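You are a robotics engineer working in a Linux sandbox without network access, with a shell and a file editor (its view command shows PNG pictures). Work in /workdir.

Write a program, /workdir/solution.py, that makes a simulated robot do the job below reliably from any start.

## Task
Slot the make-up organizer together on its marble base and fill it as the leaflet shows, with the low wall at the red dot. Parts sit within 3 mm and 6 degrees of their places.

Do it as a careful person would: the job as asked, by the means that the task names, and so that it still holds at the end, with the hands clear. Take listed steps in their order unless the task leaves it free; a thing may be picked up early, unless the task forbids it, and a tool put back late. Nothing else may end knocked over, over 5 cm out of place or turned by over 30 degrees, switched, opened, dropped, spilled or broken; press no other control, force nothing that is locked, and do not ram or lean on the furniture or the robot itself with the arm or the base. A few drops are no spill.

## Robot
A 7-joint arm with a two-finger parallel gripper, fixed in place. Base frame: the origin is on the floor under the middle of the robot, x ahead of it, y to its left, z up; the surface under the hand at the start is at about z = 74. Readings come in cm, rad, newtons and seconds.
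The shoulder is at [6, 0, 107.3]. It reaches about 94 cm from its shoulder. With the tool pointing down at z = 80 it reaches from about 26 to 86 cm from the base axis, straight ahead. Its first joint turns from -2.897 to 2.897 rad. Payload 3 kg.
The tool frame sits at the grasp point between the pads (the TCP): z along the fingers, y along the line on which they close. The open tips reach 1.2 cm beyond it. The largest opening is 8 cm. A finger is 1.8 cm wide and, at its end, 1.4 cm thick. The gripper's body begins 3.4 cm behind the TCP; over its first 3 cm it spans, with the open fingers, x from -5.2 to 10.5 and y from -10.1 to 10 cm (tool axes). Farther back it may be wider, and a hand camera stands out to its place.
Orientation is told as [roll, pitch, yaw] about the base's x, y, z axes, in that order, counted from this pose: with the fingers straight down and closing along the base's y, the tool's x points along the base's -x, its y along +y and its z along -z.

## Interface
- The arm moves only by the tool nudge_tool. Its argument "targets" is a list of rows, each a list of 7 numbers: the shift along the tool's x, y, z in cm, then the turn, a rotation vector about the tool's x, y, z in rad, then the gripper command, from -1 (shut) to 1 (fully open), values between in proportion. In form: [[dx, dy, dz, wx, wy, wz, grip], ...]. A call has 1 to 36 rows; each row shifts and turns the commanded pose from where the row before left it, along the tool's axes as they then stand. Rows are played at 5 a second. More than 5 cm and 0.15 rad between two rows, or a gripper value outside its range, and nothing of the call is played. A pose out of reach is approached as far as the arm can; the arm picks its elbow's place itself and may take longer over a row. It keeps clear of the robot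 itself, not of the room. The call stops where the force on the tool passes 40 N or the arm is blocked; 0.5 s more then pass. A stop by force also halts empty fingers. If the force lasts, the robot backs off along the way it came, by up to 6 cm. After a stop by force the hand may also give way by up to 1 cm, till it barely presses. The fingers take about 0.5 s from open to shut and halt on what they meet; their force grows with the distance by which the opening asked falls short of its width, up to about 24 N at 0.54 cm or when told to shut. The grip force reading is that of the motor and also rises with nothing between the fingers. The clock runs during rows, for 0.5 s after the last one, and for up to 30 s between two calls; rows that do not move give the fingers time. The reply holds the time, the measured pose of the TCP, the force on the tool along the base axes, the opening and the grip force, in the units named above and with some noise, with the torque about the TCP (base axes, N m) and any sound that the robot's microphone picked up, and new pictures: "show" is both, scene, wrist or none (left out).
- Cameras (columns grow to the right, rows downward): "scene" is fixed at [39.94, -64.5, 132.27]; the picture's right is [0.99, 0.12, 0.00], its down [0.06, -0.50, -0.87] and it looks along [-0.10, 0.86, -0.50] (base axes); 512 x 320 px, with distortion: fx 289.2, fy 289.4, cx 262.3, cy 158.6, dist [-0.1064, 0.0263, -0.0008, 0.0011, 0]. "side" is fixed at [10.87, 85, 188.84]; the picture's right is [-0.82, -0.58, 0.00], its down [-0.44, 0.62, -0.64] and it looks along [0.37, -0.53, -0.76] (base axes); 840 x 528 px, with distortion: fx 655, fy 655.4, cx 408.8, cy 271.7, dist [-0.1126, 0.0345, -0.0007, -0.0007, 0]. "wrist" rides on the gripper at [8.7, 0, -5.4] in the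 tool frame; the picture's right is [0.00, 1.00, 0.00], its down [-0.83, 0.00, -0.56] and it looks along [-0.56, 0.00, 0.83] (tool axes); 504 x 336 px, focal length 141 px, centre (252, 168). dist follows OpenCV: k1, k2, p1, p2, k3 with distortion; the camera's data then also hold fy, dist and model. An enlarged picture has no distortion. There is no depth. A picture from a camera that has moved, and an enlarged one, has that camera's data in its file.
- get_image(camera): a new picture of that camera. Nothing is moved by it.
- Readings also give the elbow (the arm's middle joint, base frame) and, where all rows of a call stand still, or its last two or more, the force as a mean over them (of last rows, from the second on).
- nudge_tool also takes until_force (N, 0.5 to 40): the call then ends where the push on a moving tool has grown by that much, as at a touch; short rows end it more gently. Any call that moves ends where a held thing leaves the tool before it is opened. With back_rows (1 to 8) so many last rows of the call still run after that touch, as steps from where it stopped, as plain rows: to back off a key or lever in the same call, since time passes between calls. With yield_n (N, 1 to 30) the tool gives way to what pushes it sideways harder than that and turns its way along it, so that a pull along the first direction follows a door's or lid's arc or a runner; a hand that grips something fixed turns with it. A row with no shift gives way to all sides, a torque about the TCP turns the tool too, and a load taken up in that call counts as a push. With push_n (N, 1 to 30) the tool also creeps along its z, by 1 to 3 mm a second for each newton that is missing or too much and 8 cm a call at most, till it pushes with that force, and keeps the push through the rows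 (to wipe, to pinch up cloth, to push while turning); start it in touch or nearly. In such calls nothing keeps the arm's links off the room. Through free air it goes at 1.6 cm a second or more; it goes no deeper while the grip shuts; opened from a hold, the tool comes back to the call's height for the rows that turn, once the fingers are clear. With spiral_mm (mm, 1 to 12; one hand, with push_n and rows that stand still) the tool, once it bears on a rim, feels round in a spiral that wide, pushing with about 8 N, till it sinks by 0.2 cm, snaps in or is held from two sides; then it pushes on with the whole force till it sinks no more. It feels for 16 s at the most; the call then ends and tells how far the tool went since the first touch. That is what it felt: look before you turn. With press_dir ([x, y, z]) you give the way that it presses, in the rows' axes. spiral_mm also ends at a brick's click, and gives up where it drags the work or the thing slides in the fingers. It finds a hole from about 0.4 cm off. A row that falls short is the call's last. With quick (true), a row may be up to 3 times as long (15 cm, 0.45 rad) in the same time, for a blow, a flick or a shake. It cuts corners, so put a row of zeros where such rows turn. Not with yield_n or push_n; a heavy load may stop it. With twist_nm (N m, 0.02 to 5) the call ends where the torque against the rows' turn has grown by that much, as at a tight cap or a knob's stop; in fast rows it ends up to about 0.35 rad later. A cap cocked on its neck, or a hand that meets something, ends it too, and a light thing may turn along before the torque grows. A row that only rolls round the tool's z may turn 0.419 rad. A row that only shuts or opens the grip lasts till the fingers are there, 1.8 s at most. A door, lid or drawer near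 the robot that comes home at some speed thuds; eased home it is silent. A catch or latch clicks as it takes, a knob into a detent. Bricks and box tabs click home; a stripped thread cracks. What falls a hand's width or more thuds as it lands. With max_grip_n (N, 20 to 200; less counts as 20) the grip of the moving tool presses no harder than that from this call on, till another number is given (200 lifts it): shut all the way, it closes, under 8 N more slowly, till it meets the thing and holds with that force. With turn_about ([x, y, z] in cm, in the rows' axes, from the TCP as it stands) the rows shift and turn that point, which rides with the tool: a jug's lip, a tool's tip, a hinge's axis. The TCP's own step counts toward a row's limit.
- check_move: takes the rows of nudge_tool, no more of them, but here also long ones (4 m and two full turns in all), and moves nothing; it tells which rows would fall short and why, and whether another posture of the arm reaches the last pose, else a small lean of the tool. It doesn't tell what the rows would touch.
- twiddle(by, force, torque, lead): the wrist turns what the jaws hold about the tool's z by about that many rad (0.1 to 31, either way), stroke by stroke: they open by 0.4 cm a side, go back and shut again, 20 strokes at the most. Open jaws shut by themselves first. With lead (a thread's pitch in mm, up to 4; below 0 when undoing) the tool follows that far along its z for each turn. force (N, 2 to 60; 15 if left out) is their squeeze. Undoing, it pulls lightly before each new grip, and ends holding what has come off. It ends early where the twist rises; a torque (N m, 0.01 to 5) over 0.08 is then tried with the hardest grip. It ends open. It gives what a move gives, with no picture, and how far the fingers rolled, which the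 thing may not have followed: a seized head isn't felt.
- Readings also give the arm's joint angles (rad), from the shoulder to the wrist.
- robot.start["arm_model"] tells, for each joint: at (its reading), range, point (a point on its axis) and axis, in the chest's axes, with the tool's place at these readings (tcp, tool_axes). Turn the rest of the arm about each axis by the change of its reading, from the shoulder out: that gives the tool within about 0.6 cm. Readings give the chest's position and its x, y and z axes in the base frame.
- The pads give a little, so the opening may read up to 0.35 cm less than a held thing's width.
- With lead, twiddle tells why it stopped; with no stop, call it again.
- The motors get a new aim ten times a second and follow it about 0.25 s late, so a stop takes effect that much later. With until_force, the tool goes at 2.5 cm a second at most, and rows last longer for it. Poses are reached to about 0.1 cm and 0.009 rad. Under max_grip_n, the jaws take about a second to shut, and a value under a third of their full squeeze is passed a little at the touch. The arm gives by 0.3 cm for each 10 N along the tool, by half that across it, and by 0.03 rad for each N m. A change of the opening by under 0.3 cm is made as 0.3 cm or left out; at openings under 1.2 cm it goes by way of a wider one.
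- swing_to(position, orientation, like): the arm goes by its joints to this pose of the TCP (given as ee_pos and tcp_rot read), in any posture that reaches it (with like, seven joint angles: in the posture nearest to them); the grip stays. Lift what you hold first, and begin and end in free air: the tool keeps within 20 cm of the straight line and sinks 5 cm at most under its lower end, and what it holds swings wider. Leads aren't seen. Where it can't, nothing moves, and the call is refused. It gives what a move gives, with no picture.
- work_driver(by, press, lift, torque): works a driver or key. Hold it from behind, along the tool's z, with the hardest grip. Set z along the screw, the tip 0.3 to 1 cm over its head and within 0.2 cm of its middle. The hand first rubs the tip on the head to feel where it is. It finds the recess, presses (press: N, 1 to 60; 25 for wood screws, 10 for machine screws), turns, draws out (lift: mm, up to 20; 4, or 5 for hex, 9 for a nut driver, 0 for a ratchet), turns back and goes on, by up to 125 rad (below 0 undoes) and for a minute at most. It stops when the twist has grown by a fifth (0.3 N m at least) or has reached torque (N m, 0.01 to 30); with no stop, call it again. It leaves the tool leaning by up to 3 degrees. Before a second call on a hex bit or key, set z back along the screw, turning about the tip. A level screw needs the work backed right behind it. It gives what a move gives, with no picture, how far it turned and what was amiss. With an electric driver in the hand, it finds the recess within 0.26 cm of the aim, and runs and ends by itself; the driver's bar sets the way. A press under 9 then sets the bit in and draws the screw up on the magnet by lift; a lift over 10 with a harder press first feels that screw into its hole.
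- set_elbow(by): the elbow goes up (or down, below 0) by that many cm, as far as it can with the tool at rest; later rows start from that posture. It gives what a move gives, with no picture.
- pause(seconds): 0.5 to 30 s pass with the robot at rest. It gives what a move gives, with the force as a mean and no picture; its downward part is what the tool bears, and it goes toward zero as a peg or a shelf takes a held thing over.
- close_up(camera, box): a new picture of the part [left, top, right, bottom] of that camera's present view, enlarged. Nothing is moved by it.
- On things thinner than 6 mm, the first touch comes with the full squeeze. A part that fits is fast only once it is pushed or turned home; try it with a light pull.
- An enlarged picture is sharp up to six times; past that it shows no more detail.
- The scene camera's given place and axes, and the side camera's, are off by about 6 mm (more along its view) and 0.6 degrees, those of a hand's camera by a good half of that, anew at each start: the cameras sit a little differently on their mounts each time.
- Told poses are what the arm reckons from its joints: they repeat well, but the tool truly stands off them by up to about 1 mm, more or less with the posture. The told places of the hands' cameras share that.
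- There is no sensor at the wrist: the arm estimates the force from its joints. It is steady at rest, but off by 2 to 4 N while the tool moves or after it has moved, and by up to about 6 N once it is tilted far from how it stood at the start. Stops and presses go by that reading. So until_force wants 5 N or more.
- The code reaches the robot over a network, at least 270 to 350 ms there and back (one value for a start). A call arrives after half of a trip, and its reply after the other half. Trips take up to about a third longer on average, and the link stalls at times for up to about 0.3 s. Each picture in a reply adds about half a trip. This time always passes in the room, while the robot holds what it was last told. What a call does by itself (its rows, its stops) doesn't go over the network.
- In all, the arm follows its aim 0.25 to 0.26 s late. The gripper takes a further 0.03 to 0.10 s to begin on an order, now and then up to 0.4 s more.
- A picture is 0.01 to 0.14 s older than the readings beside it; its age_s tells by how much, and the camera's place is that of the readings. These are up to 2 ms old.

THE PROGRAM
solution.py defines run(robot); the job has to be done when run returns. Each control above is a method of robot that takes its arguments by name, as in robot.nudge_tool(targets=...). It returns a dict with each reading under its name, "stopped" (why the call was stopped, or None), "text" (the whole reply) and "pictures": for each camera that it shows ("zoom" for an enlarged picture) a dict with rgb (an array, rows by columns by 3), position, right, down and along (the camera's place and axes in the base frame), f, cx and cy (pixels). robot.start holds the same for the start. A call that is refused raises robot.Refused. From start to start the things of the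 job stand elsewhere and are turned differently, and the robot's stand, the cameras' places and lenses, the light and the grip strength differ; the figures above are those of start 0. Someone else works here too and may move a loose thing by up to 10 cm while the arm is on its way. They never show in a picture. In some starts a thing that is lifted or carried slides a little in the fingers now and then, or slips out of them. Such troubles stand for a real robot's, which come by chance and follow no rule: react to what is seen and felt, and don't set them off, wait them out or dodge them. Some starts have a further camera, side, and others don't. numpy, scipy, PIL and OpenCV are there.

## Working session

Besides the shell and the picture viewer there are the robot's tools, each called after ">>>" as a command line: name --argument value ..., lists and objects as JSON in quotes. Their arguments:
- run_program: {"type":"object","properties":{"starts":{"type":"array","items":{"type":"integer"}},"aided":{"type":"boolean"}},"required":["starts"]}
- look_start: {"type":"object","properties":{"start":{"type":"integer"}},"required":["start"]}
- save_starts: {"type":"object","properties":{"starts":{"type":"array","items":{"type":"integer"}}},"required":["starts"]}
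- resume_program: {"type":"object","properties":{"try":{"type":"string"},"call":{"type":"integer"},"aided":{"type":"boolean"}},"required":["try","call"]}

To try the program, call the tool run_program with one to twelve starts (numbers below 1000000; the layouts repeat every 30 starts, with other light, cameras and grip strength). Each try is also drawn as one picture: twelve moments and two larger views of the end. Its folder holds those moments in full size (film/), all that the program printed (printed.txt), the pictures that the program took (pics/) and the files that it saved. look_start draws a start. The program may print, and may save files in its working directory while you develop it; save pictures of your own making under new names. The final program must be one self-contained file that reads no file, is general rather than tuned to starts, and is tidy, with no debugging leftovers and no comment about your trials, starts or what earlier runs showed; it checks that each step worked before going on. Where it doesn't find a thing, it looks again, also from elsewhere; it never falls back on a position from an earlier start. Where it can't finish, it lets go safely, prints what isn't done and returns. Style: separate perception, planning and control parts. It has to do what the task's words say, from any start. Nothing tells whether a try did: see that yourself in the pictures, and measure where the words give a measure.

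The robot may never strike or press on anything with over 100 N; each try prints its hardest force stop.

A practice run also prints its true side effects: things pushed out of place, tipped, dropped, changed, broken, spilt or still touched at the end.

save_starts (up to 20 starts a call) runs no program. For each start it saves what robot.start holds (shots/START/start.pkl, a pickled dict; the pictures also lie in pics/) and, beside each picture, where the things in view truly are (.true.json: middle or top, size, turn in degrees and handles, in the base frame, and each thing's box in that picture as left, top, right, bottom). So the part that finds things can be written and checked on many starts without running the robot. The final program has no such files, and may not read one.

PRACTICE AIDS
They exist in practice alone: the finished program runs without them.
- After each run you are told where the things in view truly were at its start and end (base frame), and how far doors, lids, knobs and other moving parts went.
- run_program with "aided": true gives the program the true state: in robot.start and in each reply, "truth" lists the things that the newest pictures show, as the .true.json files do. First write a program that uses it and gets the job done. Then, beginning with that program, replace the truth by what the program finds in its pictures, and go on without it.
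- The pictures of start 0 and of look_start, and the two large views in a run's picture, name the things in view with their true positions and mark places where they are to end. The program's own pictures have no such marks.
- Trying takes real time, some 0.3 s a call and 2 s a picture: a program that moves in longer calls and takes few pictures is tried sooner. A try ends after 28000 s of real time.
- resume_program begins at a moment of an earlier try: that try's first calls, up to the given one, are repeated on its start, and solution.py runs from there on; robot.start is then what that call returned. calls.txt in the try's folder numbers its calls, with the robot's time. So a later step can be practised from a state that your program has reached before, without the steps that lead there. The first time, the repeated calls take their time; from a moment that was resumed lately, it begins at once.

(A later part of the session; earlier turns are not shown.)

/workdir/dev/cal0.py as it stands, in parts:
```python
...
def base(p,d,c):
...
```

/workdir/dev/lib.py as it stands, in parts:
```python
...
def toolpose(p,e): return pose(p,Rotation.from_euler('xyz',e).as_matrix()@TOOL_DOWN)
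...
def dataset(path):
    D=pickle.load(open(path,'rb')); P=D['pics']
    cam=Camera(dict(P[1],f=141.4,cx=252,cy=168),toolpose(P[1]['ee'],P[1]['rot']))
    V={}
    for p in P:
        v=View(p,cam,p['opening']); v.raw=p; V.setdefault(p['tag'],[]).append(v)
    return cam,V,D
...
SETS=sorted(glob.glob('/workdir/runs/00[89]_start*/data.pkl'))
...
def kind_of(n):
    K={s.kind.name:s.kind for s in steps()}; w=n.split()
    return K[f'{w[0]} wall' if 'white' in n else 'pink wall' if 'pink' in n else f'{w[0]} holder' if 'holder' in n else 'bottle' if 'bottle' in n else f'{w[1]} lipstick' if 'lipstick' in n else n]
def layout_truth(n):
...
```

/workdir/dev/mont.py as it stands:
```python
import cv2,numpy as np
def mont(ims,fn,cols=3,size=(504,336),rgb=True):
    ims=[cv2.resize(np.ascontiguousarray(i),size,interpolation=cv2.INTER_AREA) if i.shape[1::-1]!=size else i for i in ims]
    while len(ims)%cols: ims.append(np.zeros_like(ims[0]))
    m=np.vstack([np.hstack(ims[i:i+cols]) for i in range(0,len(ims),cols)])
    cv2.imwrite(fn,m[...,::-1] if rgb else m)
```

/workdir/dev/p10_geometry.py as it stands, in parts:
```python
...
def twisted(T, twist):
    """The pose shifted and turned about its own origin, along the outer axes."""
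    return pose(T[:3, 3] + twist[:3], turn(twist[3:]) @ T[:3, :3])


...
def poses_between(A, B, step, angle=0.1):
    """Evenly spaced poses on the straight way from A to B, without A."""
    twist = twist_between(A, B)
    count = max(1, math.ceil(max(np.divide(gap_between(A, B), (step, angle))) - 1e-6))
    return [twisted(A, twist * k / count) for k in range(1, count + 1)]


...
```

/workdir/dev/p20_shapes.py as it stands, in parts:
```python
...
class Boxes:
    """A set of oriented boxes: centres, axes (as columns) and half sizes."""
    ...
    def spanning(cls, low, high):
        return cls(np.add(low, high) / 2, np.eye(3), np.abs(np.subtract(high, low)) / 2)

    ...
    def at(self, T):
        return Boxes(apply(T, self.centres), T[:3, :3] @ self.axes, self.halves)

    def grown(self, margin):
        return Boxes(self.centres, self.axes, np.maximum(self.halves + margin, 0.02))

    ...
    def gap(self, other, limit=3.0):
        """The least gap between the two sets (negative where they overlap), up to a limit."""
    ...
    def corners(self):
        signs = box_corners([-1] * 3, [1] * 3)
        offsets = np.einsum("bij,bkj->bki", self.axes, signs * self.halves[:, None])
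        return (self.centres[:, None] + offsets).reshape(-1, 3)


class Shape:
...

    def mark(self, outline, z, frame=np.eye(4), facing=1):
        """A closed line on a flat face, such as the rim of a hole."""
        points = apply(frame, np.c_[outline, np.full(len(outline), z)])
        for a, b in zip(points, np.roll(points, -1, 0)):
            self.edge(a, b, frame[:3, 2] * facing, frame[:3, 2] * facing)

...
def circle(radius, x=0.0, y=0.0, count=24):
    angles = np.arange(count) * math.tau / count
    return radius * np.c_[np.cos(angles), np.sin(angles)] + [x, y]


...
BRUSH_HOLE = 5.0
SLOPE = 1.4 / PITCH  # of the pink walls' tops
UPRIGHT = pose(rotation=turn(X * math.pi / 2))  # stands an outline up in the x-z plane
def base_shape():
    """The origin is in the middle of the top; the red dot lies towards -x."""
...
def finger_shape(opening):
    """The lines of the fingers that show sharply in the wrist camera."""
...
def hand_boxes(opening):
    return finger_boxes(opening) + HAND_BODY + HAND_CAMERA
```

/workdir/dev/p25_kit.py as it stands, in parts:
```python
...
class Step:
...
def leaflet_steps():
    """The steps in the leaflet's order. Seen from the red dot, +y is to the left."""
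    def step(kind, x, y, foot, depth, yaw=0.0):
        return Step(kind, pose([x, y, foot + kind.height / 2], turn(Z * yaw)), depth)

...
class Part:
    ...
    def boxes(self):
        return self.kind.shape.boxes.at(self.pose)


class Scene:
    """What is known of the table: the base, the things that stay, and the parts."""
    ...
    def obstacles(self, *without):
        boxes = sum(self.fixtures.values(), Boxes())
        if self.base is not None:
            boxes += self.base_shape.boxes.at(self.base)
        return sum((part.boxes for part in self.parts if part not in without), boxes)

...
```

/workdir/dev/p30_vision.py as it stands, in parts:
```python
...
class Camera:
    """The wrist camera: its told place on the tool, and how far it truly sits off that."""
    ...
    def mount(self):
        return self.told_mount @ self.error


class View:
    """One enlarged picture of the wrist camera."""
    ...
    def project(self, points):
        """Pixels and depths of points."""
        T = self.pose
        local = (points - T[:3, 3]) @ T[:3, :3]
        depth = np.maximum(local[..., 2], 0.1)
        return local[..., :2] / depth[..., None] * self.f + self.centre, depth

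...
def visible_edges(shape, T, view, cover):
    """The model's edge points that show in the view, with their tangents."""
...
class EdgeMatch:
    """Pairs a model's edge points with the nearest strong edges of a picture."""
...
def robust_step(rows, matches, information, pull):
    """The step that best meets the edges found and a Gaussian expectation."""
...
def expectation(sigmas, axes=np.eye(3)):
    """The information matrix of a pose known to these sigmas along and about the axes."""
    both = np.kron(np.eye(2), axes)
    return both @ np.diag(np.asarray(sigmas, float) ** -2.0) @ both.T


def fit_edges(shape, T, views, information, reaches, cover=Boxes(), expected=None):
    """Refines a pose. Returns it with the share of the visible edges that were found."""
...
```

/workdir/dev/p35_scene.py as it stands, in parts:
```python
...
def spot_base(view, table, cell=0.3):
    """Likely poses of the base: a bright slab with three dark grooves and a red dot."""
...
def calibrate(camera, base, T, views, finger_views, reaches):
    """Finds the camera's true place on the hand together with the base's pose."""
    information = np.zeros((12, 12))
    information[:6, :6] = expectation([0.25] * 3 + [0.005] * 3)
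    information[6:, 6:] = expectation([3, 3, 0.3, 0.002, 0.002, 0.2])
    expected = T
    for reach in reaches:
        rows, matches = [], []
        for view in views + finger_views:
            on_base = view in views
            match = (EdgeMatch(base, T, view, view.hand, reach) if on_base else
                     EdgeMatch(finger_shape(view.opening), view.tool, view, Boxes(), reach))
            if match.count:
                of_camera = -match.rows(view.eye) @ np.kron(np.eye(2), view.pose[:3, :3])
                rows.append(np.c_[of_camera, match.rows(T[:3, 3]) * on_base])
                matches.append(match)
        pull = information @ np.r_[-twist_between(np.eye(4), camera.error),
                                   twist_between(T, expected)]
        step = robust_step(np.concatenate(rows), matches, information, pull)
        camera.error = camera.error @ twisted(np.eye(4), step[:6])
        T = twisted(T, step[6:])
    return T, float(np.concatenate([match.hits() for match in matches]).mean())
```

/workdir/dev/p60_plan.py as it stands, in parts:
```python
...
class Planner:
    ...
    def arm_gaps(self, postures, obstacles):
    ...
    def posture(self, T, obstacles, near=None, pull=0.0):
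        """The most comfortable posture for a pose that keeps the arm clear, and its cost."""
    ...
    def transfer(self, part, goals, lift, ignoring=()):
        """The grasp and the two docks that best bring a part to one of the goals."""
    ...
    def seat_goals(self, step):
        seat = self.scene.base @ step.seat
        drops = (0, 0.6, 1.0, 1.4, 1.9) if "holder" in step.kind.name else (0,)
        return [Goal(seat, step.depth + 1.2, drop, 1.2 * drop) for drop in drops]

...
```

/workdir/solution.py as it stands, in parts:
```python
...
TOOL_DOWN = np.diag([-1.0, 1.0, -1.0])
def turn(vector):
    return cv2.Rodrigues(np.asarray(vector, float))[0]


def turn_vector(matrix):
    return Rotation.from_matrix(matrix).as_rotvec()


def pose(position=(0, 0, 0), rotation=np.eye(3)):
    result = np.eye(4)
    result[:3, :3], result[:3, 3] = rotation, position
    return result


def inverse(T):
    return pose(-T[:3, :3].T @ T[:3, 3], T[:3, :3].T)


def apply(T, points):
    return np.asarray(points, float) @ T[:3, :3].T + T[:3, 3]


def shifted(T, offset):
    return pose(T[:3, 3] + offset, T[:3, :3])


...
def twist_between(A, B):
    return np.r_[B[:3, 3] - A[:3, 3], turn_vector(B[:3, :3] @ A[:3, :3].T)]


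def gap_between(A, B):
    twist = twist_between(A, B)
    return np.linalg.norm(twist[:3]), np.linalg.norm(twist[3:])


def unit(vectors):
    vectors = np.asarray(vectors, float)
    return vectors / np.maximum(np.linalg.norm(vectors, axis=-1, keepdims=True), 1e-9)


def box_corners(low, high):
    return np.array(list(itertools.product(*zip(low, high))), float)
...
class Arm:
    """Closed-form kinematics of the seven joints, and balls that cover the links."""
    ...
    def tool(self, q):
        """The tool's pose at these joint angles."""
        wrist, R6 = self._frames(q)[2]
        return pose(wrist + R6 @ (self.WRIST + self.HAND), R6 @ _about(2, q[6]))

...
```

```bash
cd /workdir/dev; export OMP_NUM_THREADS=1 OPENBLAS_NUM_THREADS=1
cat >> p60_plan.py <<'E'

    def passable(self, q0, q1, load, obstacles):
        """Whether the joints can go straight from one posture to another."""
        count = max(2, math.ceil(np.abs(q1 - q0).max() / 0.035))
        Q = q0 + np.linspace(0, 1, count + 1)[1:-1, None] * (q1 - q0)
        ends = np.array([self.arm.tool(q)[:3, 3] for q in (q0, q1)])
        swept = Boxes()
        for q in Q:
            T = self.arm.tool(q)
            distance = np.linalg.norm(ends - T[:3, 3], axis=1).min()
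            if np.hypot(*T[:2, 3]) < 24:
                return False
            swept += load.grown(min(2.5, 0.2 * distance)).at(T)
        return swept.gap(obstacles, 0.5) > 0 and self.arm_gaps(Q, obstacles).min() > 0.6

    def route(self, q0, q1, load, obstacles):
        """Postures by which the hand and its load get from q0 to q1, the last being q1."""
        if self.passable(q0, q1, load, obstacles):
            return [q1]
        ends = [(q, self.arm.tool(q)) for q in (q0, q1)]
        top = max(T[2, 3] for _, T in ends)
        known = {}

        def via(end, rise, pull):
            if (end, rise, pull) not in known:
                q, T = ends[end]
                lifted = shifted(T, np.r_[-pull * unit(T[:2, 3]), top + rise - T[2, 3]])
                found = q
                if gap_between(T, lifted)[0] > 0.5:
                    found = self.posture(lifted, obstacles, q, 2)[0]
                    if found is not None and not self.passable(q, found, load, obstacles):
                        found = None
                known[end, rise, pull] = found
            return known[end, rise, pull]

        choices = itertools.product((0, 3, 6, 10, 15, 22, 30), (0, 6, 14), (0, 6, 14))
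        for rise, first, second in sorted(choices, key=lambda c: 2 * c[0] + c[1] + c[2]):
            a, b = via(0, rise, first), via(1, rise, second)
            if a is not None and b is not None and self.passable(a, b, load, obstacles):
                return [q for q in (a, b) if q is not q0 and q is not q1] + [q1]
        return None
E
cat > p70_control.py <<'E'
# ======================================================================================
# Control: the hand and its camera
# ======================================================================================

class Trouble(Exception):
    """A step went wrong in a way that another try may mend."""


class Hand:
    def __init__(self, robot):
        self.robot, self.grip = robot, robot.start["opening"] / 4 - 1
        self.note(robot.start)
        self.camera = Camera(robot.start["pictures"]["wrist"], self.tool)

    def note(self, reply):
        rotation = Rotation.from_euler("xyz", reply["tcp_rot"]).as_matrix() @ TOOL_DOWN
        self.tool, self.joints = pose(reply["ee_pos"], rotation), np.array(reply["joint angles"])
        self.opening, self.force = reply["opening"], np.array(reply["force"])
        self.stopped = reply.get("stopped")
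        self.reply = reply  #DEV

    def rows(self, poses):
        steps = [inverse(A) @ B for A, B in zip([self.tool] + poses, poses)]
        return [[*step[:3, 3], *turn_vector(step[:3, :3]), self.grip] for step in steps]

    def play(self, rows, **options):
        """Plays rows of any number. Returns whether they all ran."""
        for first in range(0, len(rows), 36):
            targets = [[float(value) for value in row] for row in rows[first:first + 36]]
            self.note(self.robot.nudge_tool(targets=targets, **options))
            if self.stopped:
                LOG('stopped', self.stopped, self.force)  #DEV
                return False
        return True

    def glide(self, T, step=1.5, **options):
        """Moves the tool in a straight line."""
        return self.play(self.rows(poses_between(self.tool, T, step)), **options)

    def settle(self, T, tolerance=0.03):
        """Moves to a pose close by, and takes out what the arm falls short of it."""
        for _ in range(4):
            distance, angle = gap_between(self.tool, T)
            if distance < tolerance and angle < tolerance / 12:
                break
            if not self.glide(T, 1.0):
                return False
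        return True

    def swing(self, T, posture):
        orientation = Rotation.from_matrix(T[:3, :3] @ TOOL_DOWN).as_euler("xyz")
        self.note(self.robot.swing_to(position=T[:3, 3].tolist(), orientation=orientation.tolist(),
                                      like=posture.tolist()))
        return not self.stopped

    def open_to(self, opening):
        self.grip = float(np.clip(opening / 4 - 1, -1, 1))
        self.play([[0] * 6 + [self.grip]])

    def rest(self, seconds=0.5):
        self.note(self.robot.pause(seconds=seconds))

    def picture(self, points, rows=290):
        """An enlarged view of the part of the wrist picture in which the points lie."""
        camera = self.camera
        local = apply(inverse(self.tool @ camera.mount), points)
        pixels = local[:, :2] / np.maximum(local[:, 2:], 0.5) * camera.f + camera.centre
        limit = np.array([camera.size[0], rows])
        low, high = np.clip(pixels.min(0) - 3, 0, limit - 20), np.clip(pixels.max(0) + 3, 20, limit)
        box = np.round(np.r_[low, np.maximum(high, low + 20)]).astype(int).tolist()
        picture = self.robot.close_up(camera="wrist", box=box)["pictures"]["zoom"]
        return View(picture, camera, self.opening)
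E
python3 - <<'E'
s=open('p20_shapes.py').read()
s=s.replace('''    def mark(self, outline''','''    def join(self, other, T):
        """Takes in the edges and boxes of another shape that stands at T."""
        edges = other.edges @ T[:3, :3].T
        edges[:, 0] += T[:3, 3]
        self.edges, self.sharp = np.r_[self.edges, edges], np.r_[self.sharp, other.sharp]
        self.boxes += other.boxes.at(T)

    def mark(self, outline''')
open('p20_shapes.py','w').write(s)
s=open('p35_scene.py').read()
s=s.replace("expectation([0.25] * 3 + [0.005] * 3)","expectation([0.25, 0.25, 0.4] + [0.005] * 3)")
open('p35_scene.py','w').write(s)
E
cat > build.py <<'E'
import sys,glob,re
# usage: build.py final | build.py dev [extra files]
parts=[open(f).read().rstrip('\n') for f in sorted(glob.glob('/workdir/dev/p[0-9][0-9]_*.py'))]
if sys.argv[1]=='final':
    src='\n\n\n'.join(parts)+'\n'
    src=''.join(l for l in src.splitlines(True) if not l.rstrip().endswith('#DEV'))
else:
    src='\n\n\n'.join(parts+[open('/workdir/dev/devtools.py').read()]+[open(f).read() for f in sys.argv[2:]])+'\n'
compile(src,'solution.py','exec'); open('/workdir/solution.py','w').write(src); print(len(src.splitlines()),'lines')
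E
cat > devtools.py <<'E'
import pickle as _pk, time as _time
np.set_printoptions(precision=3,suppress=True,linewidth=200)
_T0=_time.time(); _N=[0]
def LOG(*a):
    with open('log.txt','a') as f: print('%4.0f'%(_time.time()-_T0),*a,file=f)
def SHOW(name,views,items,cover=None):
    for v in views:
        im=v.rgb.copy()
        for (shape,T),col in zip(items,itertools.cycle([(0,255,0),(255,0,255),(0,255,255)])):
            P,_=visible_edges(shape,T,v,v.hand+(cover if cover is not None else Boxes()))
            for u in v.project(P)[0]: cv2.circle(im,tuple(int(round(c*16)) for c in u),8,col,-1,cv2.LINE_AA,4)
        cv2.putText(im,'%d %s'%(_N[0],name),(3,12),0,.45,(255,255,0),1)
        cv2.imwrite('v%03d_%s.jpg'%(_N[0],name.replace(' ','_')),im[...,::-1]); _N[0]+=1
E
cat > x_walls.py <<'E'
def look_pose(mount,c,target,yaw,off=0.3):
    d=unit(np.array(target,float)-c); side=turn([0,0,yaw])@Y; side=unit(side-d*(d@side))
    R=np.array([np.cross(side,d),side,d]).T@turn([0,off,0])
    return pose(c-R@mount[:3,3],R)
def site_fixtures(scene,o):
    o=np.array([o[0]-63.6,o[1]-21,0])
    S=lambda a,b: Boxes.spanning(np.add(a,o),np.add(b,o))
    a=math.atan2(15.7,26.2)
    scene.fixtures.update(mat=S([49,-18,74],[80,60.5,74.8]),rack=S([51,37,74.8],[79,58,75.9]),stand=S([74.8,-14,74.8],[78.2,-4,78.2]),
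      leaflet=Boxes(np.array([89.85+.3,22.2,87.1])+o,turn(Y*a),[.4,21.3,15.4]),wall=S([103.5,-150,74],[110,150,200]))
def run(robot):
    hand=Hand(robot); arm=Arm(robot.start); scene=Scene(74); pl=Planner(arm,scene); steps=leaflet_steps(); cam=hand.camera
    K={s.kind.name:s.kind for s in steps}
    def kind_of(n):
        w=n.split(); return K[f'{w[0]} wall' if 'white' in n else 'pink wall' if 'pink' in n else f'{w[0]} holder' if 'holder' in n else 'bottle' if 'bottle' in n else f'{w[1]} lipstick']
    def travel(T,near=None,held=None):
        ob=scene.obstacles(held[0] if held else None); q=pl.posture(T,ob,hand.joints if near is None else near,.3 if near is None else 8)[0]
        load=hand_boxes(hand.opening)+(held[0].kind.shape.boxes.at(held[1]) if held else Boxes())
        r=pl.route(hand.joints,q,load,ob)
        for k in r: hand.swing(arm.tool(k),k)
        LOG('travel',len(r),'dq',np.abs(hand.joints-q).max().round(2),'err',twist_between(hand.tool,T),hand.opening)
    def look(c,t,yaw): travel(look_pose(cam.mount,np.array(c,float),t,yaw))
    look([48,8,116],[62,8,74],0)
    v=hand.picture(box_corners([30,-30,74],[90,45,74]),224); _,B=spot_base(v,74)
    B,q=fit_edges(scene.base_shape,B,[v],expectation([2,2,.05,.002,.002,.1]),[1,.6,.3,.2])
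    fv=[hand.picture(apply(hand.tool,box_corners([-.5,s*3.8,-.9],[1.2,s*5.8,1.5]))) for s in (1,-1)]
    views=[]; b=B[:3,3]
    for d,yaw in (((-3,0,27),0),((-17,0,22),0),((-4,-13,24),1.2),((-4,13,24),-1.2)):
        look(b+d,b,yaw); views.append(hand.picture(b+box_corners([-9,-12,-2],[9,12,0])))
    B,q=calibrate(cam,scene.base_shape,B,views,fv,[1,.7,.5,.3,.2,.1,.06,.06]); scene.base=B
    LOG('base',B[:3,3],q,twist_between(np.eye(4),cam.error)); site_fixtures(scene,B[:2,3])
    th={(t['name'],tuple(t['centre'])):t for t in robot.start['truth']+robot.get_image(camera='wrist')['truth']}
    for t in th.values(): scene.parts.append(Part(kind_of(t['name']),pose(t['centre'],turn(Z*math.radians(t['yaw'])))))
    for n,y in (('teal',-33),('yellow',-27)): scene.parts.append(Part(K[n+' brush'],pose([b[0]+12.9,b[1]+y,82.8])))
    for s in steps[:NSTEPS]:
        p=sorted([p for p in scene.parts if p.kind is s.kind and p.step is None],key=lambda p:np.hypot(*p.pose[:2,3]))[0]; sh=p.kind.shape
        LOG('==',p.kind.name); lift=2.5+2.5*('brush' in s.kind.name)
        r=pl.transfer(p,pl.seat_goals(s),lift)
        if r is None: LOG('no plan'); continue
        g,take,leave=r
        hand.open_to(take.opening); travel(take.bare,take.posture)
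        v=hand.picture(p.boxes.grown(.5).corners(),215)
        T,q=fit_edges(sh,p.pose,[v],expectation([.3,.3,.1,.005,.005,.03]),[.4,.25,.15,.08,.05],scene.obstacles(p).grown(-.1))
        LOG('pre',twist_between(p.pose,T),'%.2f'%q,g.tool[:3,3]); SHOW('pre',[v],[(sh,T)])
        D=T@inverse(p.pose); p.pose=T; tool=D@take.tool
        hand.settle(D@take.bare,.1); hand.glide(tool,1.0,until_force=10); hand.settle(tool,.05)
        hand.open_to(0); G=inverse(hand.tool)@p.pose; LOG('grip',hand.opening,hand.reply['gripper_force'],hand.force)
        hand.glide(D@take.laden,.7); LOG('lift',hand.opening,hand.force)
        seat=leave.goal.pose; hover=shifted(seat,Z*(s.depth+1.0))
        travel(hover@inverse(G),leave.posture,(p,G))
        hand.settle(hover@inverse(G),.05)
        asm=base_shape()
        for o in scene.parts:
            if o.step: asm.join(o.kind.shape,inverse(scene.base)@o.pose)
        W=hand.tool@G
        vs=[hand.picture(sh.boxes.at(W).corners(),215),hand.picture(np.r_[sh.boxes.at(seat).grown(2).corners(),sh.boxes.at(W).corners()],215)]
        W2,q=fit_edges(sh,W,vs,expectation([.2,.03,.2,.01,.03,.01],hand.tool[:3,:3]),[.3,.15,.08,.04,.03])
        B2,q2=fit_edges(asm,scene.base,vs,expectation([.2,.2,.1,.002,.002,.01]),[.3,.15,.08,.05],sh.boxes.at(W2).grown(.05))
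        G2=inverse(hand.tool)@W2
        LOG('inhand',twist_between(G,G2),'%.2f'%q,'base',twist_between(scene.base,B2),'%.2f'%q2); SHOW('hover',vs,[(sh,W2),(asm,B2)])
        seat=B2@inverse(scene.base)@seat; entry=shifted(seat,Z*(s.depth+.4))@inverse(G2)
        for k in range(3):
            hand.glide(entry,1); LOG(' settle',twist_between(hand.tool,entry),hand.force)
        hand.glide(shifted(seat,-Z*.5)@inverse(G2),.3,until_force=8)
        LOG('down',twist_between(seat,hand.tool@G2),hand.force,hand.opening)
        hand.open_to(leave.opening); LOG('open',hand.opening,hand.force)
        hand.glide(shifted(hand.tool,leave.bare[:3,3]-leave.tool[:3,3]),1.0)
        p.pose=scene.base@s.seat; p.step=s
        v=hand.picture(p.boxes.grown(.5).corners(),215); SHOW('done',[v],[(sh,p.pose)])
    hand.glide(shifted(hand.tool,Z*10)); robot.get_image(camera='wrist')
NSTEPS=7
E
python3 build.py dev x_walls.py
```

```text
1207 lines
```

>>> run_program --starts '[0]' --aided true

```text
start 0: the program crashed; ended at 145 s after 73 calls; force stops 0; side effects: organ wall low is still touched; picture: runs/010_start0/film.png
truly, at the start (base frame, cm): low white wall middle [68.9, 47.0, 77.0], turned -90.0 degrees; medium white wall middle [73.1, 47.0, 77.7], turned -90.0 degrees; tall white wall middle [77.3, 47.0, 78.4], turned -90.0 degrees; sloped pink wall middle [64.7, 47.0, 78.2], turned -90.0 degrees; sloped pink wall middle [60.5, 47.0, 78.2], turned -90.0 degrees; sloped pink wall middle [56.3, 47.0, 78.2], turned -90.0 degrees; sloped pink wall middle [52.1, 47.0, 78.2], turned -90.0 degrees; dark brush holder middle [30.7, 3.0, 77.7], turned 90.0 degrees; dark brush holder middle [52.0, -1.5, 78.5], turned -32.0 degrees; square foundation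 bottle middle [87.8, -22.6, 79.6], turned -171.0 degrees; pale lipstick holder middle [75.9, 32.7, 77.5], turned 101.0 degrees; pale lipstick holder middle [70.0, -17.3, 77.5], turned 106.0 degrees; pale lipstick holder middle [91.5, -6.9, 76.7], turned 68.0 degrees; square red lipstick middle [50.0, 20.4, 78.5], turned 156.0 degrees; square orange lipstick middle [43.1, 15.3, 77.7], turned -59.0 degrees; square purple lipstick middle [75.1, 10.7, 78.5], turned -143.0 degrees
truly, at the end (base frame, cm): low white wall middle [63.8, 43.8, 101.6], turned -90.0 degrees; medium white wall middle [63.7, 21.1, 78.4], turned 90.0 degrees; tall white wall middle [69.2, 20.8, 79.5], turned 90.0 degrees; sloped pink wall middle [64.7, 47.0, 78.2], turned -90.0 degrees; sloped pink wall middle [60.5, 47.0, 78.2], turned -90.0 degrees; sloped pink wall middle [56.3, 47.0, 78.2], turned -90.0 degrees; sloped pink wall middle [52.1, 47.0, 78.2], turned -90.0 degrees; dark brush holder middle [30.7, 3.0, 77.7], turned 90.0 degrees; dark brush holder middle [52.0, -1.5, 78.5], turned -32.0 degrees; square foundation bottle middle [87.8, -22.6, 79.6], turned -171.0 degrees; pale lipstick holder middle [75.9, 32.7, 77.5], turned 101.0 degrees; pale lipstick holder middle [70.0, -17.3, 77.5], turned 106.0 degrees; pale lipstick holder middle [91.5, -6.9, 76.7], turned 68.0 degrees; square red lipstick middle [50.0, 20.4, 78.5], turned 156.0 degrees; square orange lipstick middle [43.1, 15.3, 77.7], turned -59.0 degrees; square purple lipstick middle [75.1, 10.7, 78.5], turned -143.0 degrees
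Traceback (most recent call last):
  File "solution.py", line 1185, in run
    travel(hover@inverse(G),leave.posture,(p,G))
    ~~~~~~^^^^^^^^^^^^^^^^^^^^^^^^^^^^^^^^^^^^^^
  File "solution.py", line 1155, in travel
    for k in r: hand.swing(arm.tool(k),k)
                ~~~~~~~~~~^^^^^^^^^^^^^^^
  File "solution.py", line 1097, in swing
    self.note(self.robot.swing_to(position=T[:3, 3].tolist(), orientation=orientation.tolist(),
              ~~~~~~~~~~~~~~~~~~~^^^^^^^^^^^^^^^^^^^^^^^^^^^^^^^^^^^^^^^^^^^^^^^^^^^^^^^^^^^^^^
Refused: it found no way there; nothing moved
```

```bash
cd /workdir; cat > dev/mv.py <<'E'
import sys,glob,cv2
sys.path.insert(0,'/workdir/dev')
from mont import mont
d=sorted(glob.glob(f'/workdir/runs/{sys.argv[1]}*'))[-1]; F=sorted(glob.glob(d+'/v*.jpg'))
sel=[]
for a in sys.argv[2:]:
    if '-' in a: i,j=map(int,a.split('-')); sel+=F[i:j+1]
    elif a.isdigit(): sel.append(F[int(a)])
    else: sel+=[f for f in F if a in f.split('/')[-1]]
sel=sel[:16]; n=len(sel)
mont([cv2.imread(f) for f in sel],'/workdir/pics/a.png',cols=2 if n<5 else 3 if n<10 else 4,size=(504,336) if n<10 else (378,252),rgb=False)
E
cat runs/010_start0/log.txt; tail -5 runs/010_start0/calls.txt | cut -c1-300; python3 dev/mv.py 010 0-8
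```

```text
   5 travel 1 dq 0.02 err [-0.016  0.027 -0.033 -0.002  0.002  0.003] 8.0
   8 travel 1 dq 0.01 err [ 0.028  0.055 -0.002  0.002  0.002  0.002] 8.0
  10 travel 1 dq 0.09 err [0.02  0.035 0.053 0.004 0.    0.001] 8.0
  12 travel 1 dq 0.02 err [-0.096  0.02  -0.017  0.003  0.003  0.001] 8.0
  14 travel 1 dq 0.03 err [ 0.003  0.006  0.026  0.005 -0.004  0.   ] 8.0
  16 base [63.612 21.089 76.468] 0.9174917097083349 [ 0.071  0.099  0.452 -0.005  0.003  0.002]
  17 == tall wall
  20 travel 1 dq 0.02 err [-0.05  -0.009  0.001  0.002  0.003 -0.001] 1.71
  21 pre [-0.011 -0.316  0.043 -0.001  0.    -0.001] 0.66 [-8.378  0.     3.09 ]
  24 grip 0.48 24.0 [-1.4 -0.5  1.6]
  26 lift 0.48 [ 0.   1.  -1.3]
  35 travel 3 dq 0.02 err [-0.014  0.054 -0.042 -0.003  0.001 -0.003] 0.48
  38 inhand [ 0.045 -0.    -0.017 -0.001 -0.    -0.   ] 0.78 base [ 0.01   0.074 -0.025 -0.002  0.001 -0.001] 0.98
  39  settle [-0.065 -0.003  0.029  0.005  0.003  0.004] [-0.9 -0.8 -1.1]
  39  settle [-0.035  0.017 -0.021  0.003 -0.005  0.005] [-1.2 -0.6 -0.7]
  40  settle [ 0.125 -0.023  0.069 -0.002  0.003 -0.004] [-0.5  0.3 -0.3]
  42 stopped stopped in row 6: the force on the tool changed by as much as was asked; the commanded pose now lies on the row's line, as far along as the tool got [ 0.   1.2 -0.9]
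  42 down [ 0.027  0.102  0.346 -0.007 -0.001  0.003] [ 0.   1.2 -0.9] 0.48
  42 open 1.08 [-0.6  0.9  0. ]
  44 == medium wall
  49 travel 3 dq 0.01 err [-0.07   0.017 -0.042 -0.    -0.    -0.   ] 1.68
  49 pre [ 0.042 -0.223  0.039 -0.001  0.001 -0.006] 0.70 [-8.339  0.     1.897]
  53 grip 0.48 24.1 [-0.4 -0.3  1.5]
  55 lift 0.48 [-0.6  1.  -1.8]
  64 travel 3 dq 0.0 err [ 0.009 -0.039  0.018  0.001 -0.001 -0.003] 0.48
  67 inhand [ 0.121  0.003 -0.069 -0.003  0.008  0.003] 0.77 base [-0.058  0.068 -0.025 -0.001  0.    -0.   ] 0.79
  67  settle [-0.017  0.096 -0.009 -0.     0.004 -0.   ] [-0.3  0.9 -0.8]
  68  settle [-0.017 -0.004 -0.039 -0.    -0.007  0.001] [-1.1  0.2 -0.1]
  69  settle [-0.007 -0.034 -0.029 -0.003  0.004 -0.   ] [-2.1  0.6  0.1]
  71 stopped stopped in row 5: the force on the tool changed by as much as was asked; the commanded pose now lies on the row's line, as far along as the tool got [0.2 0.5 2.4]
  71 down [-0.009  0.113  0.443 -0.007 -0.002 -0.   ] [0.2 0.5 2.4] 0.48
  71 open 1.08 [0.  0.5 0.5]
  73 == low wall
  86 travel 3 dq 0.02 err [ 0.    -0.02  -0.07  -0.     0.002 -0.002] 1.68
  87 pre [ 0.013 -0.128  0.053 -0.001  0.    -0.005] 0.83 [-5.5  0.   1.7]
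  90 grip 0.45 23.9 [0.6 0.  0.5]
  92 lift 0.45 [-1.1 -0.4 -0.1]
68 137.6 s nudge_tool
69 138.7 s nudge_tool
70 139.9 s nudge_tool
71 141.6 s nudge_tool
72 144.3 s swing_to
```

View /workdir/pics/a.png

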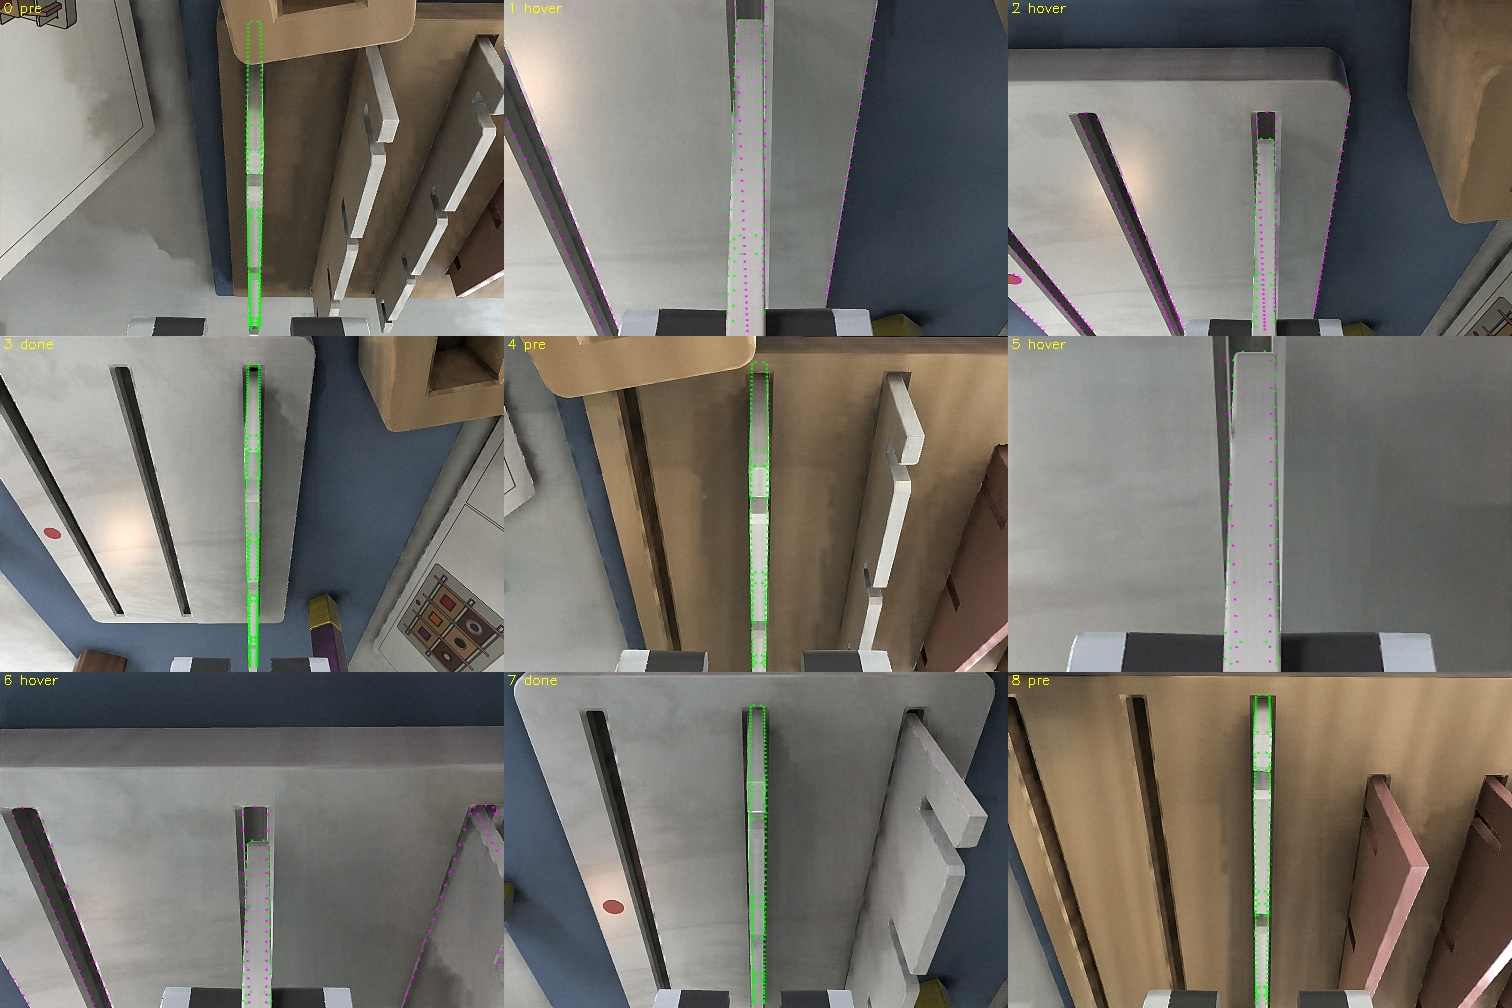

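```bash
cd /workdir/dev; cat > x_step.py <<'E'
def run(robot):
    hand=Hand(robot); arm=Arm(robot.start); scene=Scene(74); pl=Planner(arm,scene); ob=scene.obstacles()
    T=pose([66,15,92],turn(Z*1.57)@TOOL_DOWN); q=pl.posture(T,ob)[0]; hand.swing(T,q)
    LOG('q',q); rec=[]
    def show(tag,ref): LOG(tag,(twist_between(ref,hand.tool)*[100,100,100,1000,1000,1000]).round().astype(int),((hand.joints-q0)*1e3).round().astype(int))
    q0=hand.joints; show('swing',T)
    for s in (.5,1,3): hand.rest(s); show('rest',T)
    for ax in range(6):
        ref=hand.tool; out=[]; cum=0
        for sg,n in ((1,5),(-1,10),(1,5)):
            for k in range(n):
                r=[0]*6+[hand.grip]; r[ax]=sg*(.04 if ax<3 else .003); hand.play([r]); cum+=r[ax]
                d=twist_between(np.eye(4),inverse(ref)@hand.tool); out.append(d*[100,100,100,1000,1000,1000])
        out=np.array(out).round().astype(int); LOG('axis',ax,out[:,ax],'others',np.abs(np.delete(out,ax,1)).max(0))
    ref=hand.tool
    for k in range(3):
        hand.play([[0,0,-.5,0,0,0,1]]*3); show('up',shifted(ref,Z*1.5)); hand.play([[0,0,.5,0,0,0,1]]*3); show('down',ref)
    for k in range(5):
        hand.play([[0,0,.3,0,0,0,1]]); show('more',shifted(ref,-Z*.3*(k+1)))
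    LOG(robot.check_move(targets=[[0,0,1,0,0,0,1],[0,60,0,0,0,0,1]])); LOG(robot.check_move(targets=[[0,0,1,0,0,0,1]]))
E
python3 build.py dev x_step.py
```

```text
1156 lines
```

>>> run_program --starts '[0]'

```text
start 0: the program ran to its end; ended at 151 s after 137 calls; force stops 0; side effects: none; picture: runs/011_start0/film.png
truly, at the start (base frame, cm): low white wall middle [68.9, 47.0, 77.0], turned -90.0 degrees; medium white wall middle [73.1, 47.0, 77.7], turned -90.0 degrees; tall white wall middle [77.3, 47.0, 78.4], turned -90.0 degrees; sloped pink wall middle [64.7, 47.0, 78.2], turned -90.0 degrees; sloped pink wall middle [60.5, 47.0, 78.2], turned -90.0 degrees; sloped pink wall middle [56.3, 47.0, 78.2], turned -90.0 degrees; sloped pink wall middle [52.1, 47.0, 78.2], turned -90.0 degrees; dark brush holder middle [30.7, 3.0, 77.7], turned 90.0 degrees; dark brush holder middle [52.0, -1.5, 78.5], turned -32.0 degrees; square foundation bottle middle [87.8, -22.6, 79.6], turned -171.0 degrees; pale lipstick holder middle [75.9, 32.7, 77.5], turned 101.0 degrees; pale lipstick holder middle [70.0, -17.3, 77.5], turned 106.0 degrees; pale lipstick holder middle [91.5, -6.9, 76.7], turned 68.0 degrees; square red lipstick middle [50.0, 20.4, 78.5], turned 156.0 degrees; square orange lipstick middle [43.1, 15.3, 77.7], turned -59.0 degrees; square purple lipstick middle [75.1, 10.7, 78.5], turned -143.0 degrees
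truly, at the end (base frame, cm): low white wall middle [68.9, 47.0, 77.0], turned -90.0 degrees; medium white wall middle [73.1, 47.0, 77.7], turned -90.0 degrees; tall white wall middle [77.3, 47.0, 78.4], turned -90.0 degrees; sloped pink wall middle [64.7, 47.0, 78.2], turned -90.0 degrees; sloped pink wall middle [60.5, 47.0, 78.2], turned -90.0 degrees; sloped pink wall middle [56.3, 47.0, 78.2], turned -90.0 degrees; sloped pink wall middle [52.1, 47.0, 78.2], turned -90.0 degrees; dark brush holder middle [30.7, 3.0, 77.7], turned 90.0 degrees; dark brush holder middle [52.0, -1.5, 78.5], turned -32.0 degrees; square foundation bottle middle [87.8, -22.6, 79.6], turned -171.0 degrees; pale lipstick holder middle [75.9, 32.7, 77.5], turned 101.0 degrees; pale lipstick holder middle [70.0, -17.3, 77.5], turned 106.0 degrees; pale lipstick holder middle [91.5, -6.9, 76.7], turned 68.0 degrees; square red lipstick middle [50.0, 20.4, 78.5], turned 156.0 degrees; square orange lipstick middle [43.1, 15.3, 77.7], turned -59.0 degrees; square purple lipstick middle [75.1, 10.7, 78.5], turned -143.0 degrees
```

```bash
cd /workdir; cat runs/011_start0/log.txt | cut -c1-700
```

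```text
   1 q [ 0.252  0.39  -0.007  1.946  0.004  0.805 -1.328]
   1 swing [ 3  4 -6  2  2  1] [0 0 0 0 0 0 0]
   1 rest [ 3  0 -2  3  0 -3] [-2 -2  0  2  0 -2  2]
   2 rest [ 3  0 -3  3  0 -3] [-2 -2  0  2  0 -2  2]
   3 rest [ 3  0 -3  3  0 -3] [-2 -2  0  2  0 -2  2]
  10 axis 0 [  0  11  10  19  18  18   9  10  10  -2  -1 -12 -11 -11 -22 -21 -11 -12   1   0] others [4 4 0 0 0]
  17 axis 1 [  0  10  10  21  20  20   8   9   9  -1  -1  -9 -10 -10 -21 -21  -9  -9  -2  -2] others [4 3 0 0 0]
  24 axis 2 [  0  10   8  23  21  21   7   9   8   0   1 -12 -11 -11 -21 -20 -10 -10   2   1] others [3 4 0 0 0]
  31 axis 3 [  0   0   9   9  19   9  10  10   4   4  -5  -5  -5 -14 -14 -14 -14  -5  -5  -5] others [8 5 4 8 2]
  39 axis 4 [  0   7   5  14  14  14  14   5   5   5  -3  -3  -3 -12 -12 -12 -12  -4  -4  -4] others [12  2  5  8  2]
  46 axis 5 [  0   0   9   9   9   9   9   9  -1   1   1  -8  -8  -8 -17 -17  -8  -8  -8   1] others [1 0 0 0 1]
  47 up [-6 -2 -6  0  0  0] [ -7 -26   5  -5  -3  28   2]
  47 down [-1  0 -1  0  0  0] [-9 -4  7  0 -3 -2  3]
  48 up [-5 -3 -1  0  0  0] [-11 -28   7  -5  -3  29   3]
  48 down [ 0 -2 -2  0  0  0] [-11  -2   9   2  -5  -2   3]
  49 up [-5 -1 -8  0  0  0] [-12 -26  11  -5  -5  28   3]
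  49 down [-2 -1  1  0  0  0] [-14  -4  12   2  -7   0   5]
  49 more [-2 -2 -2  0  0  0] [-14   1  12   2  -7  -7   5]
  50 more [ 0 -3 -2  0  0  0] [-14   7  12   4  -7 -14   5]
  50 more [ 0  0 -4  0  0  0] [-14  14  12   4  -7 -21   5]
  50 more [ 1 -4 -3  0  0  0] [-14  17  12   5  -7 -27   5]
  51 more [ 2 -2 -7  0  0  0] [-14  24  12   5  -7 -32   5]
  51 {'stopped': None, 'text': "would fall short: row 2 (row 2: the arm would meet the robot's body; short by 23.0 cm and 0.0 rad; no clear posture reaches the last pose from here)", 'would fall short': "row 2 (row 2: the arm would meet the robot's body; short by 23.0 cm and 0.0 rad; no clear posture reaches the last pose from here)", 'pictures': {}}
  51 {'stopped': None, 'text': 'every row is in reach', 'every row is in reach': '', 'pictures': {}}
```

```bash
cd /workdir; ls runs/010_start0/film runs/010_start0/pics | head -50; python3 - <<'E'
import cv2,glob,numpy as np
F=sorted(glob.glob('/workdir/runs/010_start0/pics/*.png'))
ims=[cv2.resize(cv2.imread(F[i]),(756,504),interpolation=cv2.INTER_CUBIC) for i in (-6,-3,-2,-9)]
cv2.imwrite('/workdir/pics/a.png',np.vstack([np.hstack(ims[:2]),np.hstack(ims[2:])]))
E
```

```text
runs/010_start0/film:
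00_0s.png
01_14s.png
02_33s.png
03_44s.png
04_58s.png
05_74s.png
06_81s.png
07_92s.png
08_103s.png
09_116s.png
10_132s.png
11_145s.png

runs/010_start0/pics:
000_scene.json
000_scene.png
000_side.json
000_side.png
000_wrist.json
000_wrist.png
003_zoom.json
003_zoom.png
004_zoom.json
004_zoom.png
005_zoom.json
005_zoom.png
007_zoom.json
007_zoom.png
010_zoom.json
010_zoom.png
012_zoom.json
012_zoom.png
015_zoom.json
015_zoom.png
016_wrist.json
016_wrist.png
020_zoom.json
020_zoom.png
035_zoom.json
035_zoom.png
036_zoom.json
036_zoom.png
045_zoom.json
045_zoom.png
051_zoom.json
051_zoom.png
067_zoom.json
067_zoom.png
068_zoom.json
```

View /workdir/pics/a.png

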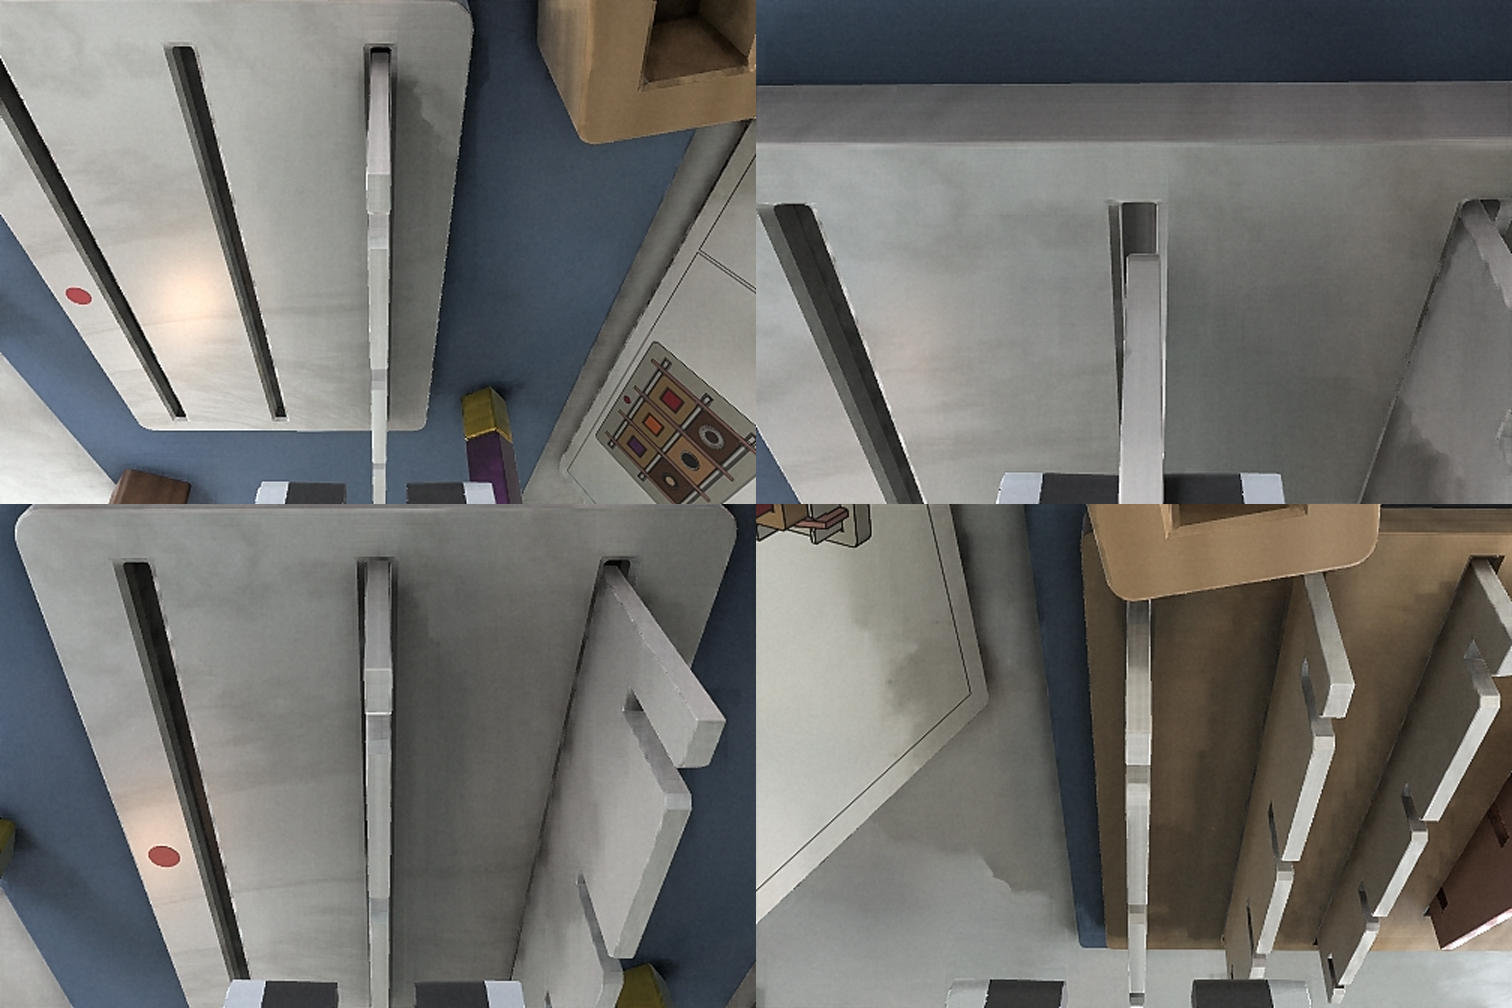

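```bash
cd /workdir/dev; export OMP_NUM_THREADS=1 OPENBLAS_NUM_THREADS=1
cat > t10.py <<'E'
from lib import *
base=base_shape(); cal=pickle.load(open('cal.pkl','rb'))
def cal2(cam,T,views,fv,sf,ss,sel=None):
    info=np.zeros((15,15)); info[:6,:6]=expectation([.25,.25,.4]+[.005]*3); info[6:12,6:12]=expectation([3,3,.3,.002,.002,.2]); info[12,12]=sf**-2; info[13,13]=info[14,14]=ss**-2
    x=np.zeros(3); f0={v:v.f for v in views+fv}; E=T
    for reach in (.15,.1,.06,.06,.05,.05):
        sh=base_shape(); 
        if sel is not None: k=sel(sh); sh.edges,sh.sharp=sh.edges[k],sh.sharp[k]
        sh.edges[:,0,:2]*=1+x[1:]; rows=[];ms=[]
        for v in views+fv:
            v.f=f0[v]*(1+x[0]); ob=v in views
            m=EdgeMatch(sh,T,v,v.hand,reach) if ob else EdgeMatch(finger_shape(v.opening),v.tool,v,Boxes(),reach)
            if not m.count: continue
            al=v.pose[:3,2]; dep=(m.points-v.eye)@al
            rf=-(m.gradient@al)*dep+0*dep; rf=(m.gradient*((m.points-v.eye)-dep[:,None]*al)).sum(1)
            # the optical axis of a crop is that of the camera
            loc=apply(inverse(T),m.points); g=m.gradient@T[:3,:3]
            rows.append(np.c_[-m.rows(v.eye)@np.kron(np.eye(2),v.pose[:3,:3]),m.rows(T[:3,3])*ob,rf,g[:,:2]*loc[:,:2]*ob]); ms.append(m)
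        st=robust_step(np.concatenate(rows),ms,info,info@np.r_[-twist_between(np.eye(4),cam.error),twist_between(T,E),-x])
        cam.error=cam.error@twisted(np.eye(4),st[:6]); T=twisted(T,st[6:12]); x+=st[12:]
    for v in f0: v.f=f0[v]
    return np.r_[T[2,3],x*100,np.median(np.abs(np.concatenate([m.offset for m in ms])))]
R=[]
for s in SETS:
    cam,V,D=dataset(s); r=[]
    for sf,ss,sel in ((1e-6,1e-6,None),(.02,1e-6,None),(1e-6,.02,None),(1e-6,.02,lambda sh:sh.sharp),(1e-6,.02,lambda sh:~sh.sharp)):
        cam.error,T=cal[s]; r.append(cal2(cam,T,V['base'],V['fingers'],sf,ss,sel))
    R.append(r)
np.set_printoptions(precision=3,suppress=True); print(np.mean(R,0)); print(np.std(R,0))
v=V['base'][0]; print(v.f,v.centre,v.raw['box'],v.told[:3,2],(toolpose(v.raw['ee'],v.raw['rot'])@cam.told_mount)[:3,2])
E
python3 t10.py
```

```text
[[76.479  0.    -0.     0.     0.305]
 [76.475  0.166 -0.     0.     0.304]
 [76.477  0.    -0.23  -0.128  0.305]
 [76.472  0.    -0.408 -0.301  0.311]
 [76.487 -0.     0.013 -0.071  0.257]]
[[0.048 0.    0.    0.    0.016]
 [0.05  0.329 0.    0.    0.016]
 [0.051 0.    0.631 0.606 0.017]
 [0.05  0.    0.556 0.563 0.021]
 [0.064 0.    0.452 0.447 0.025]]
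432.0 [253.  323.3] [172, 62, 331, 172] [ 0.396 -0.    -0.918] [ 0.396 -0.    -0.918]
```

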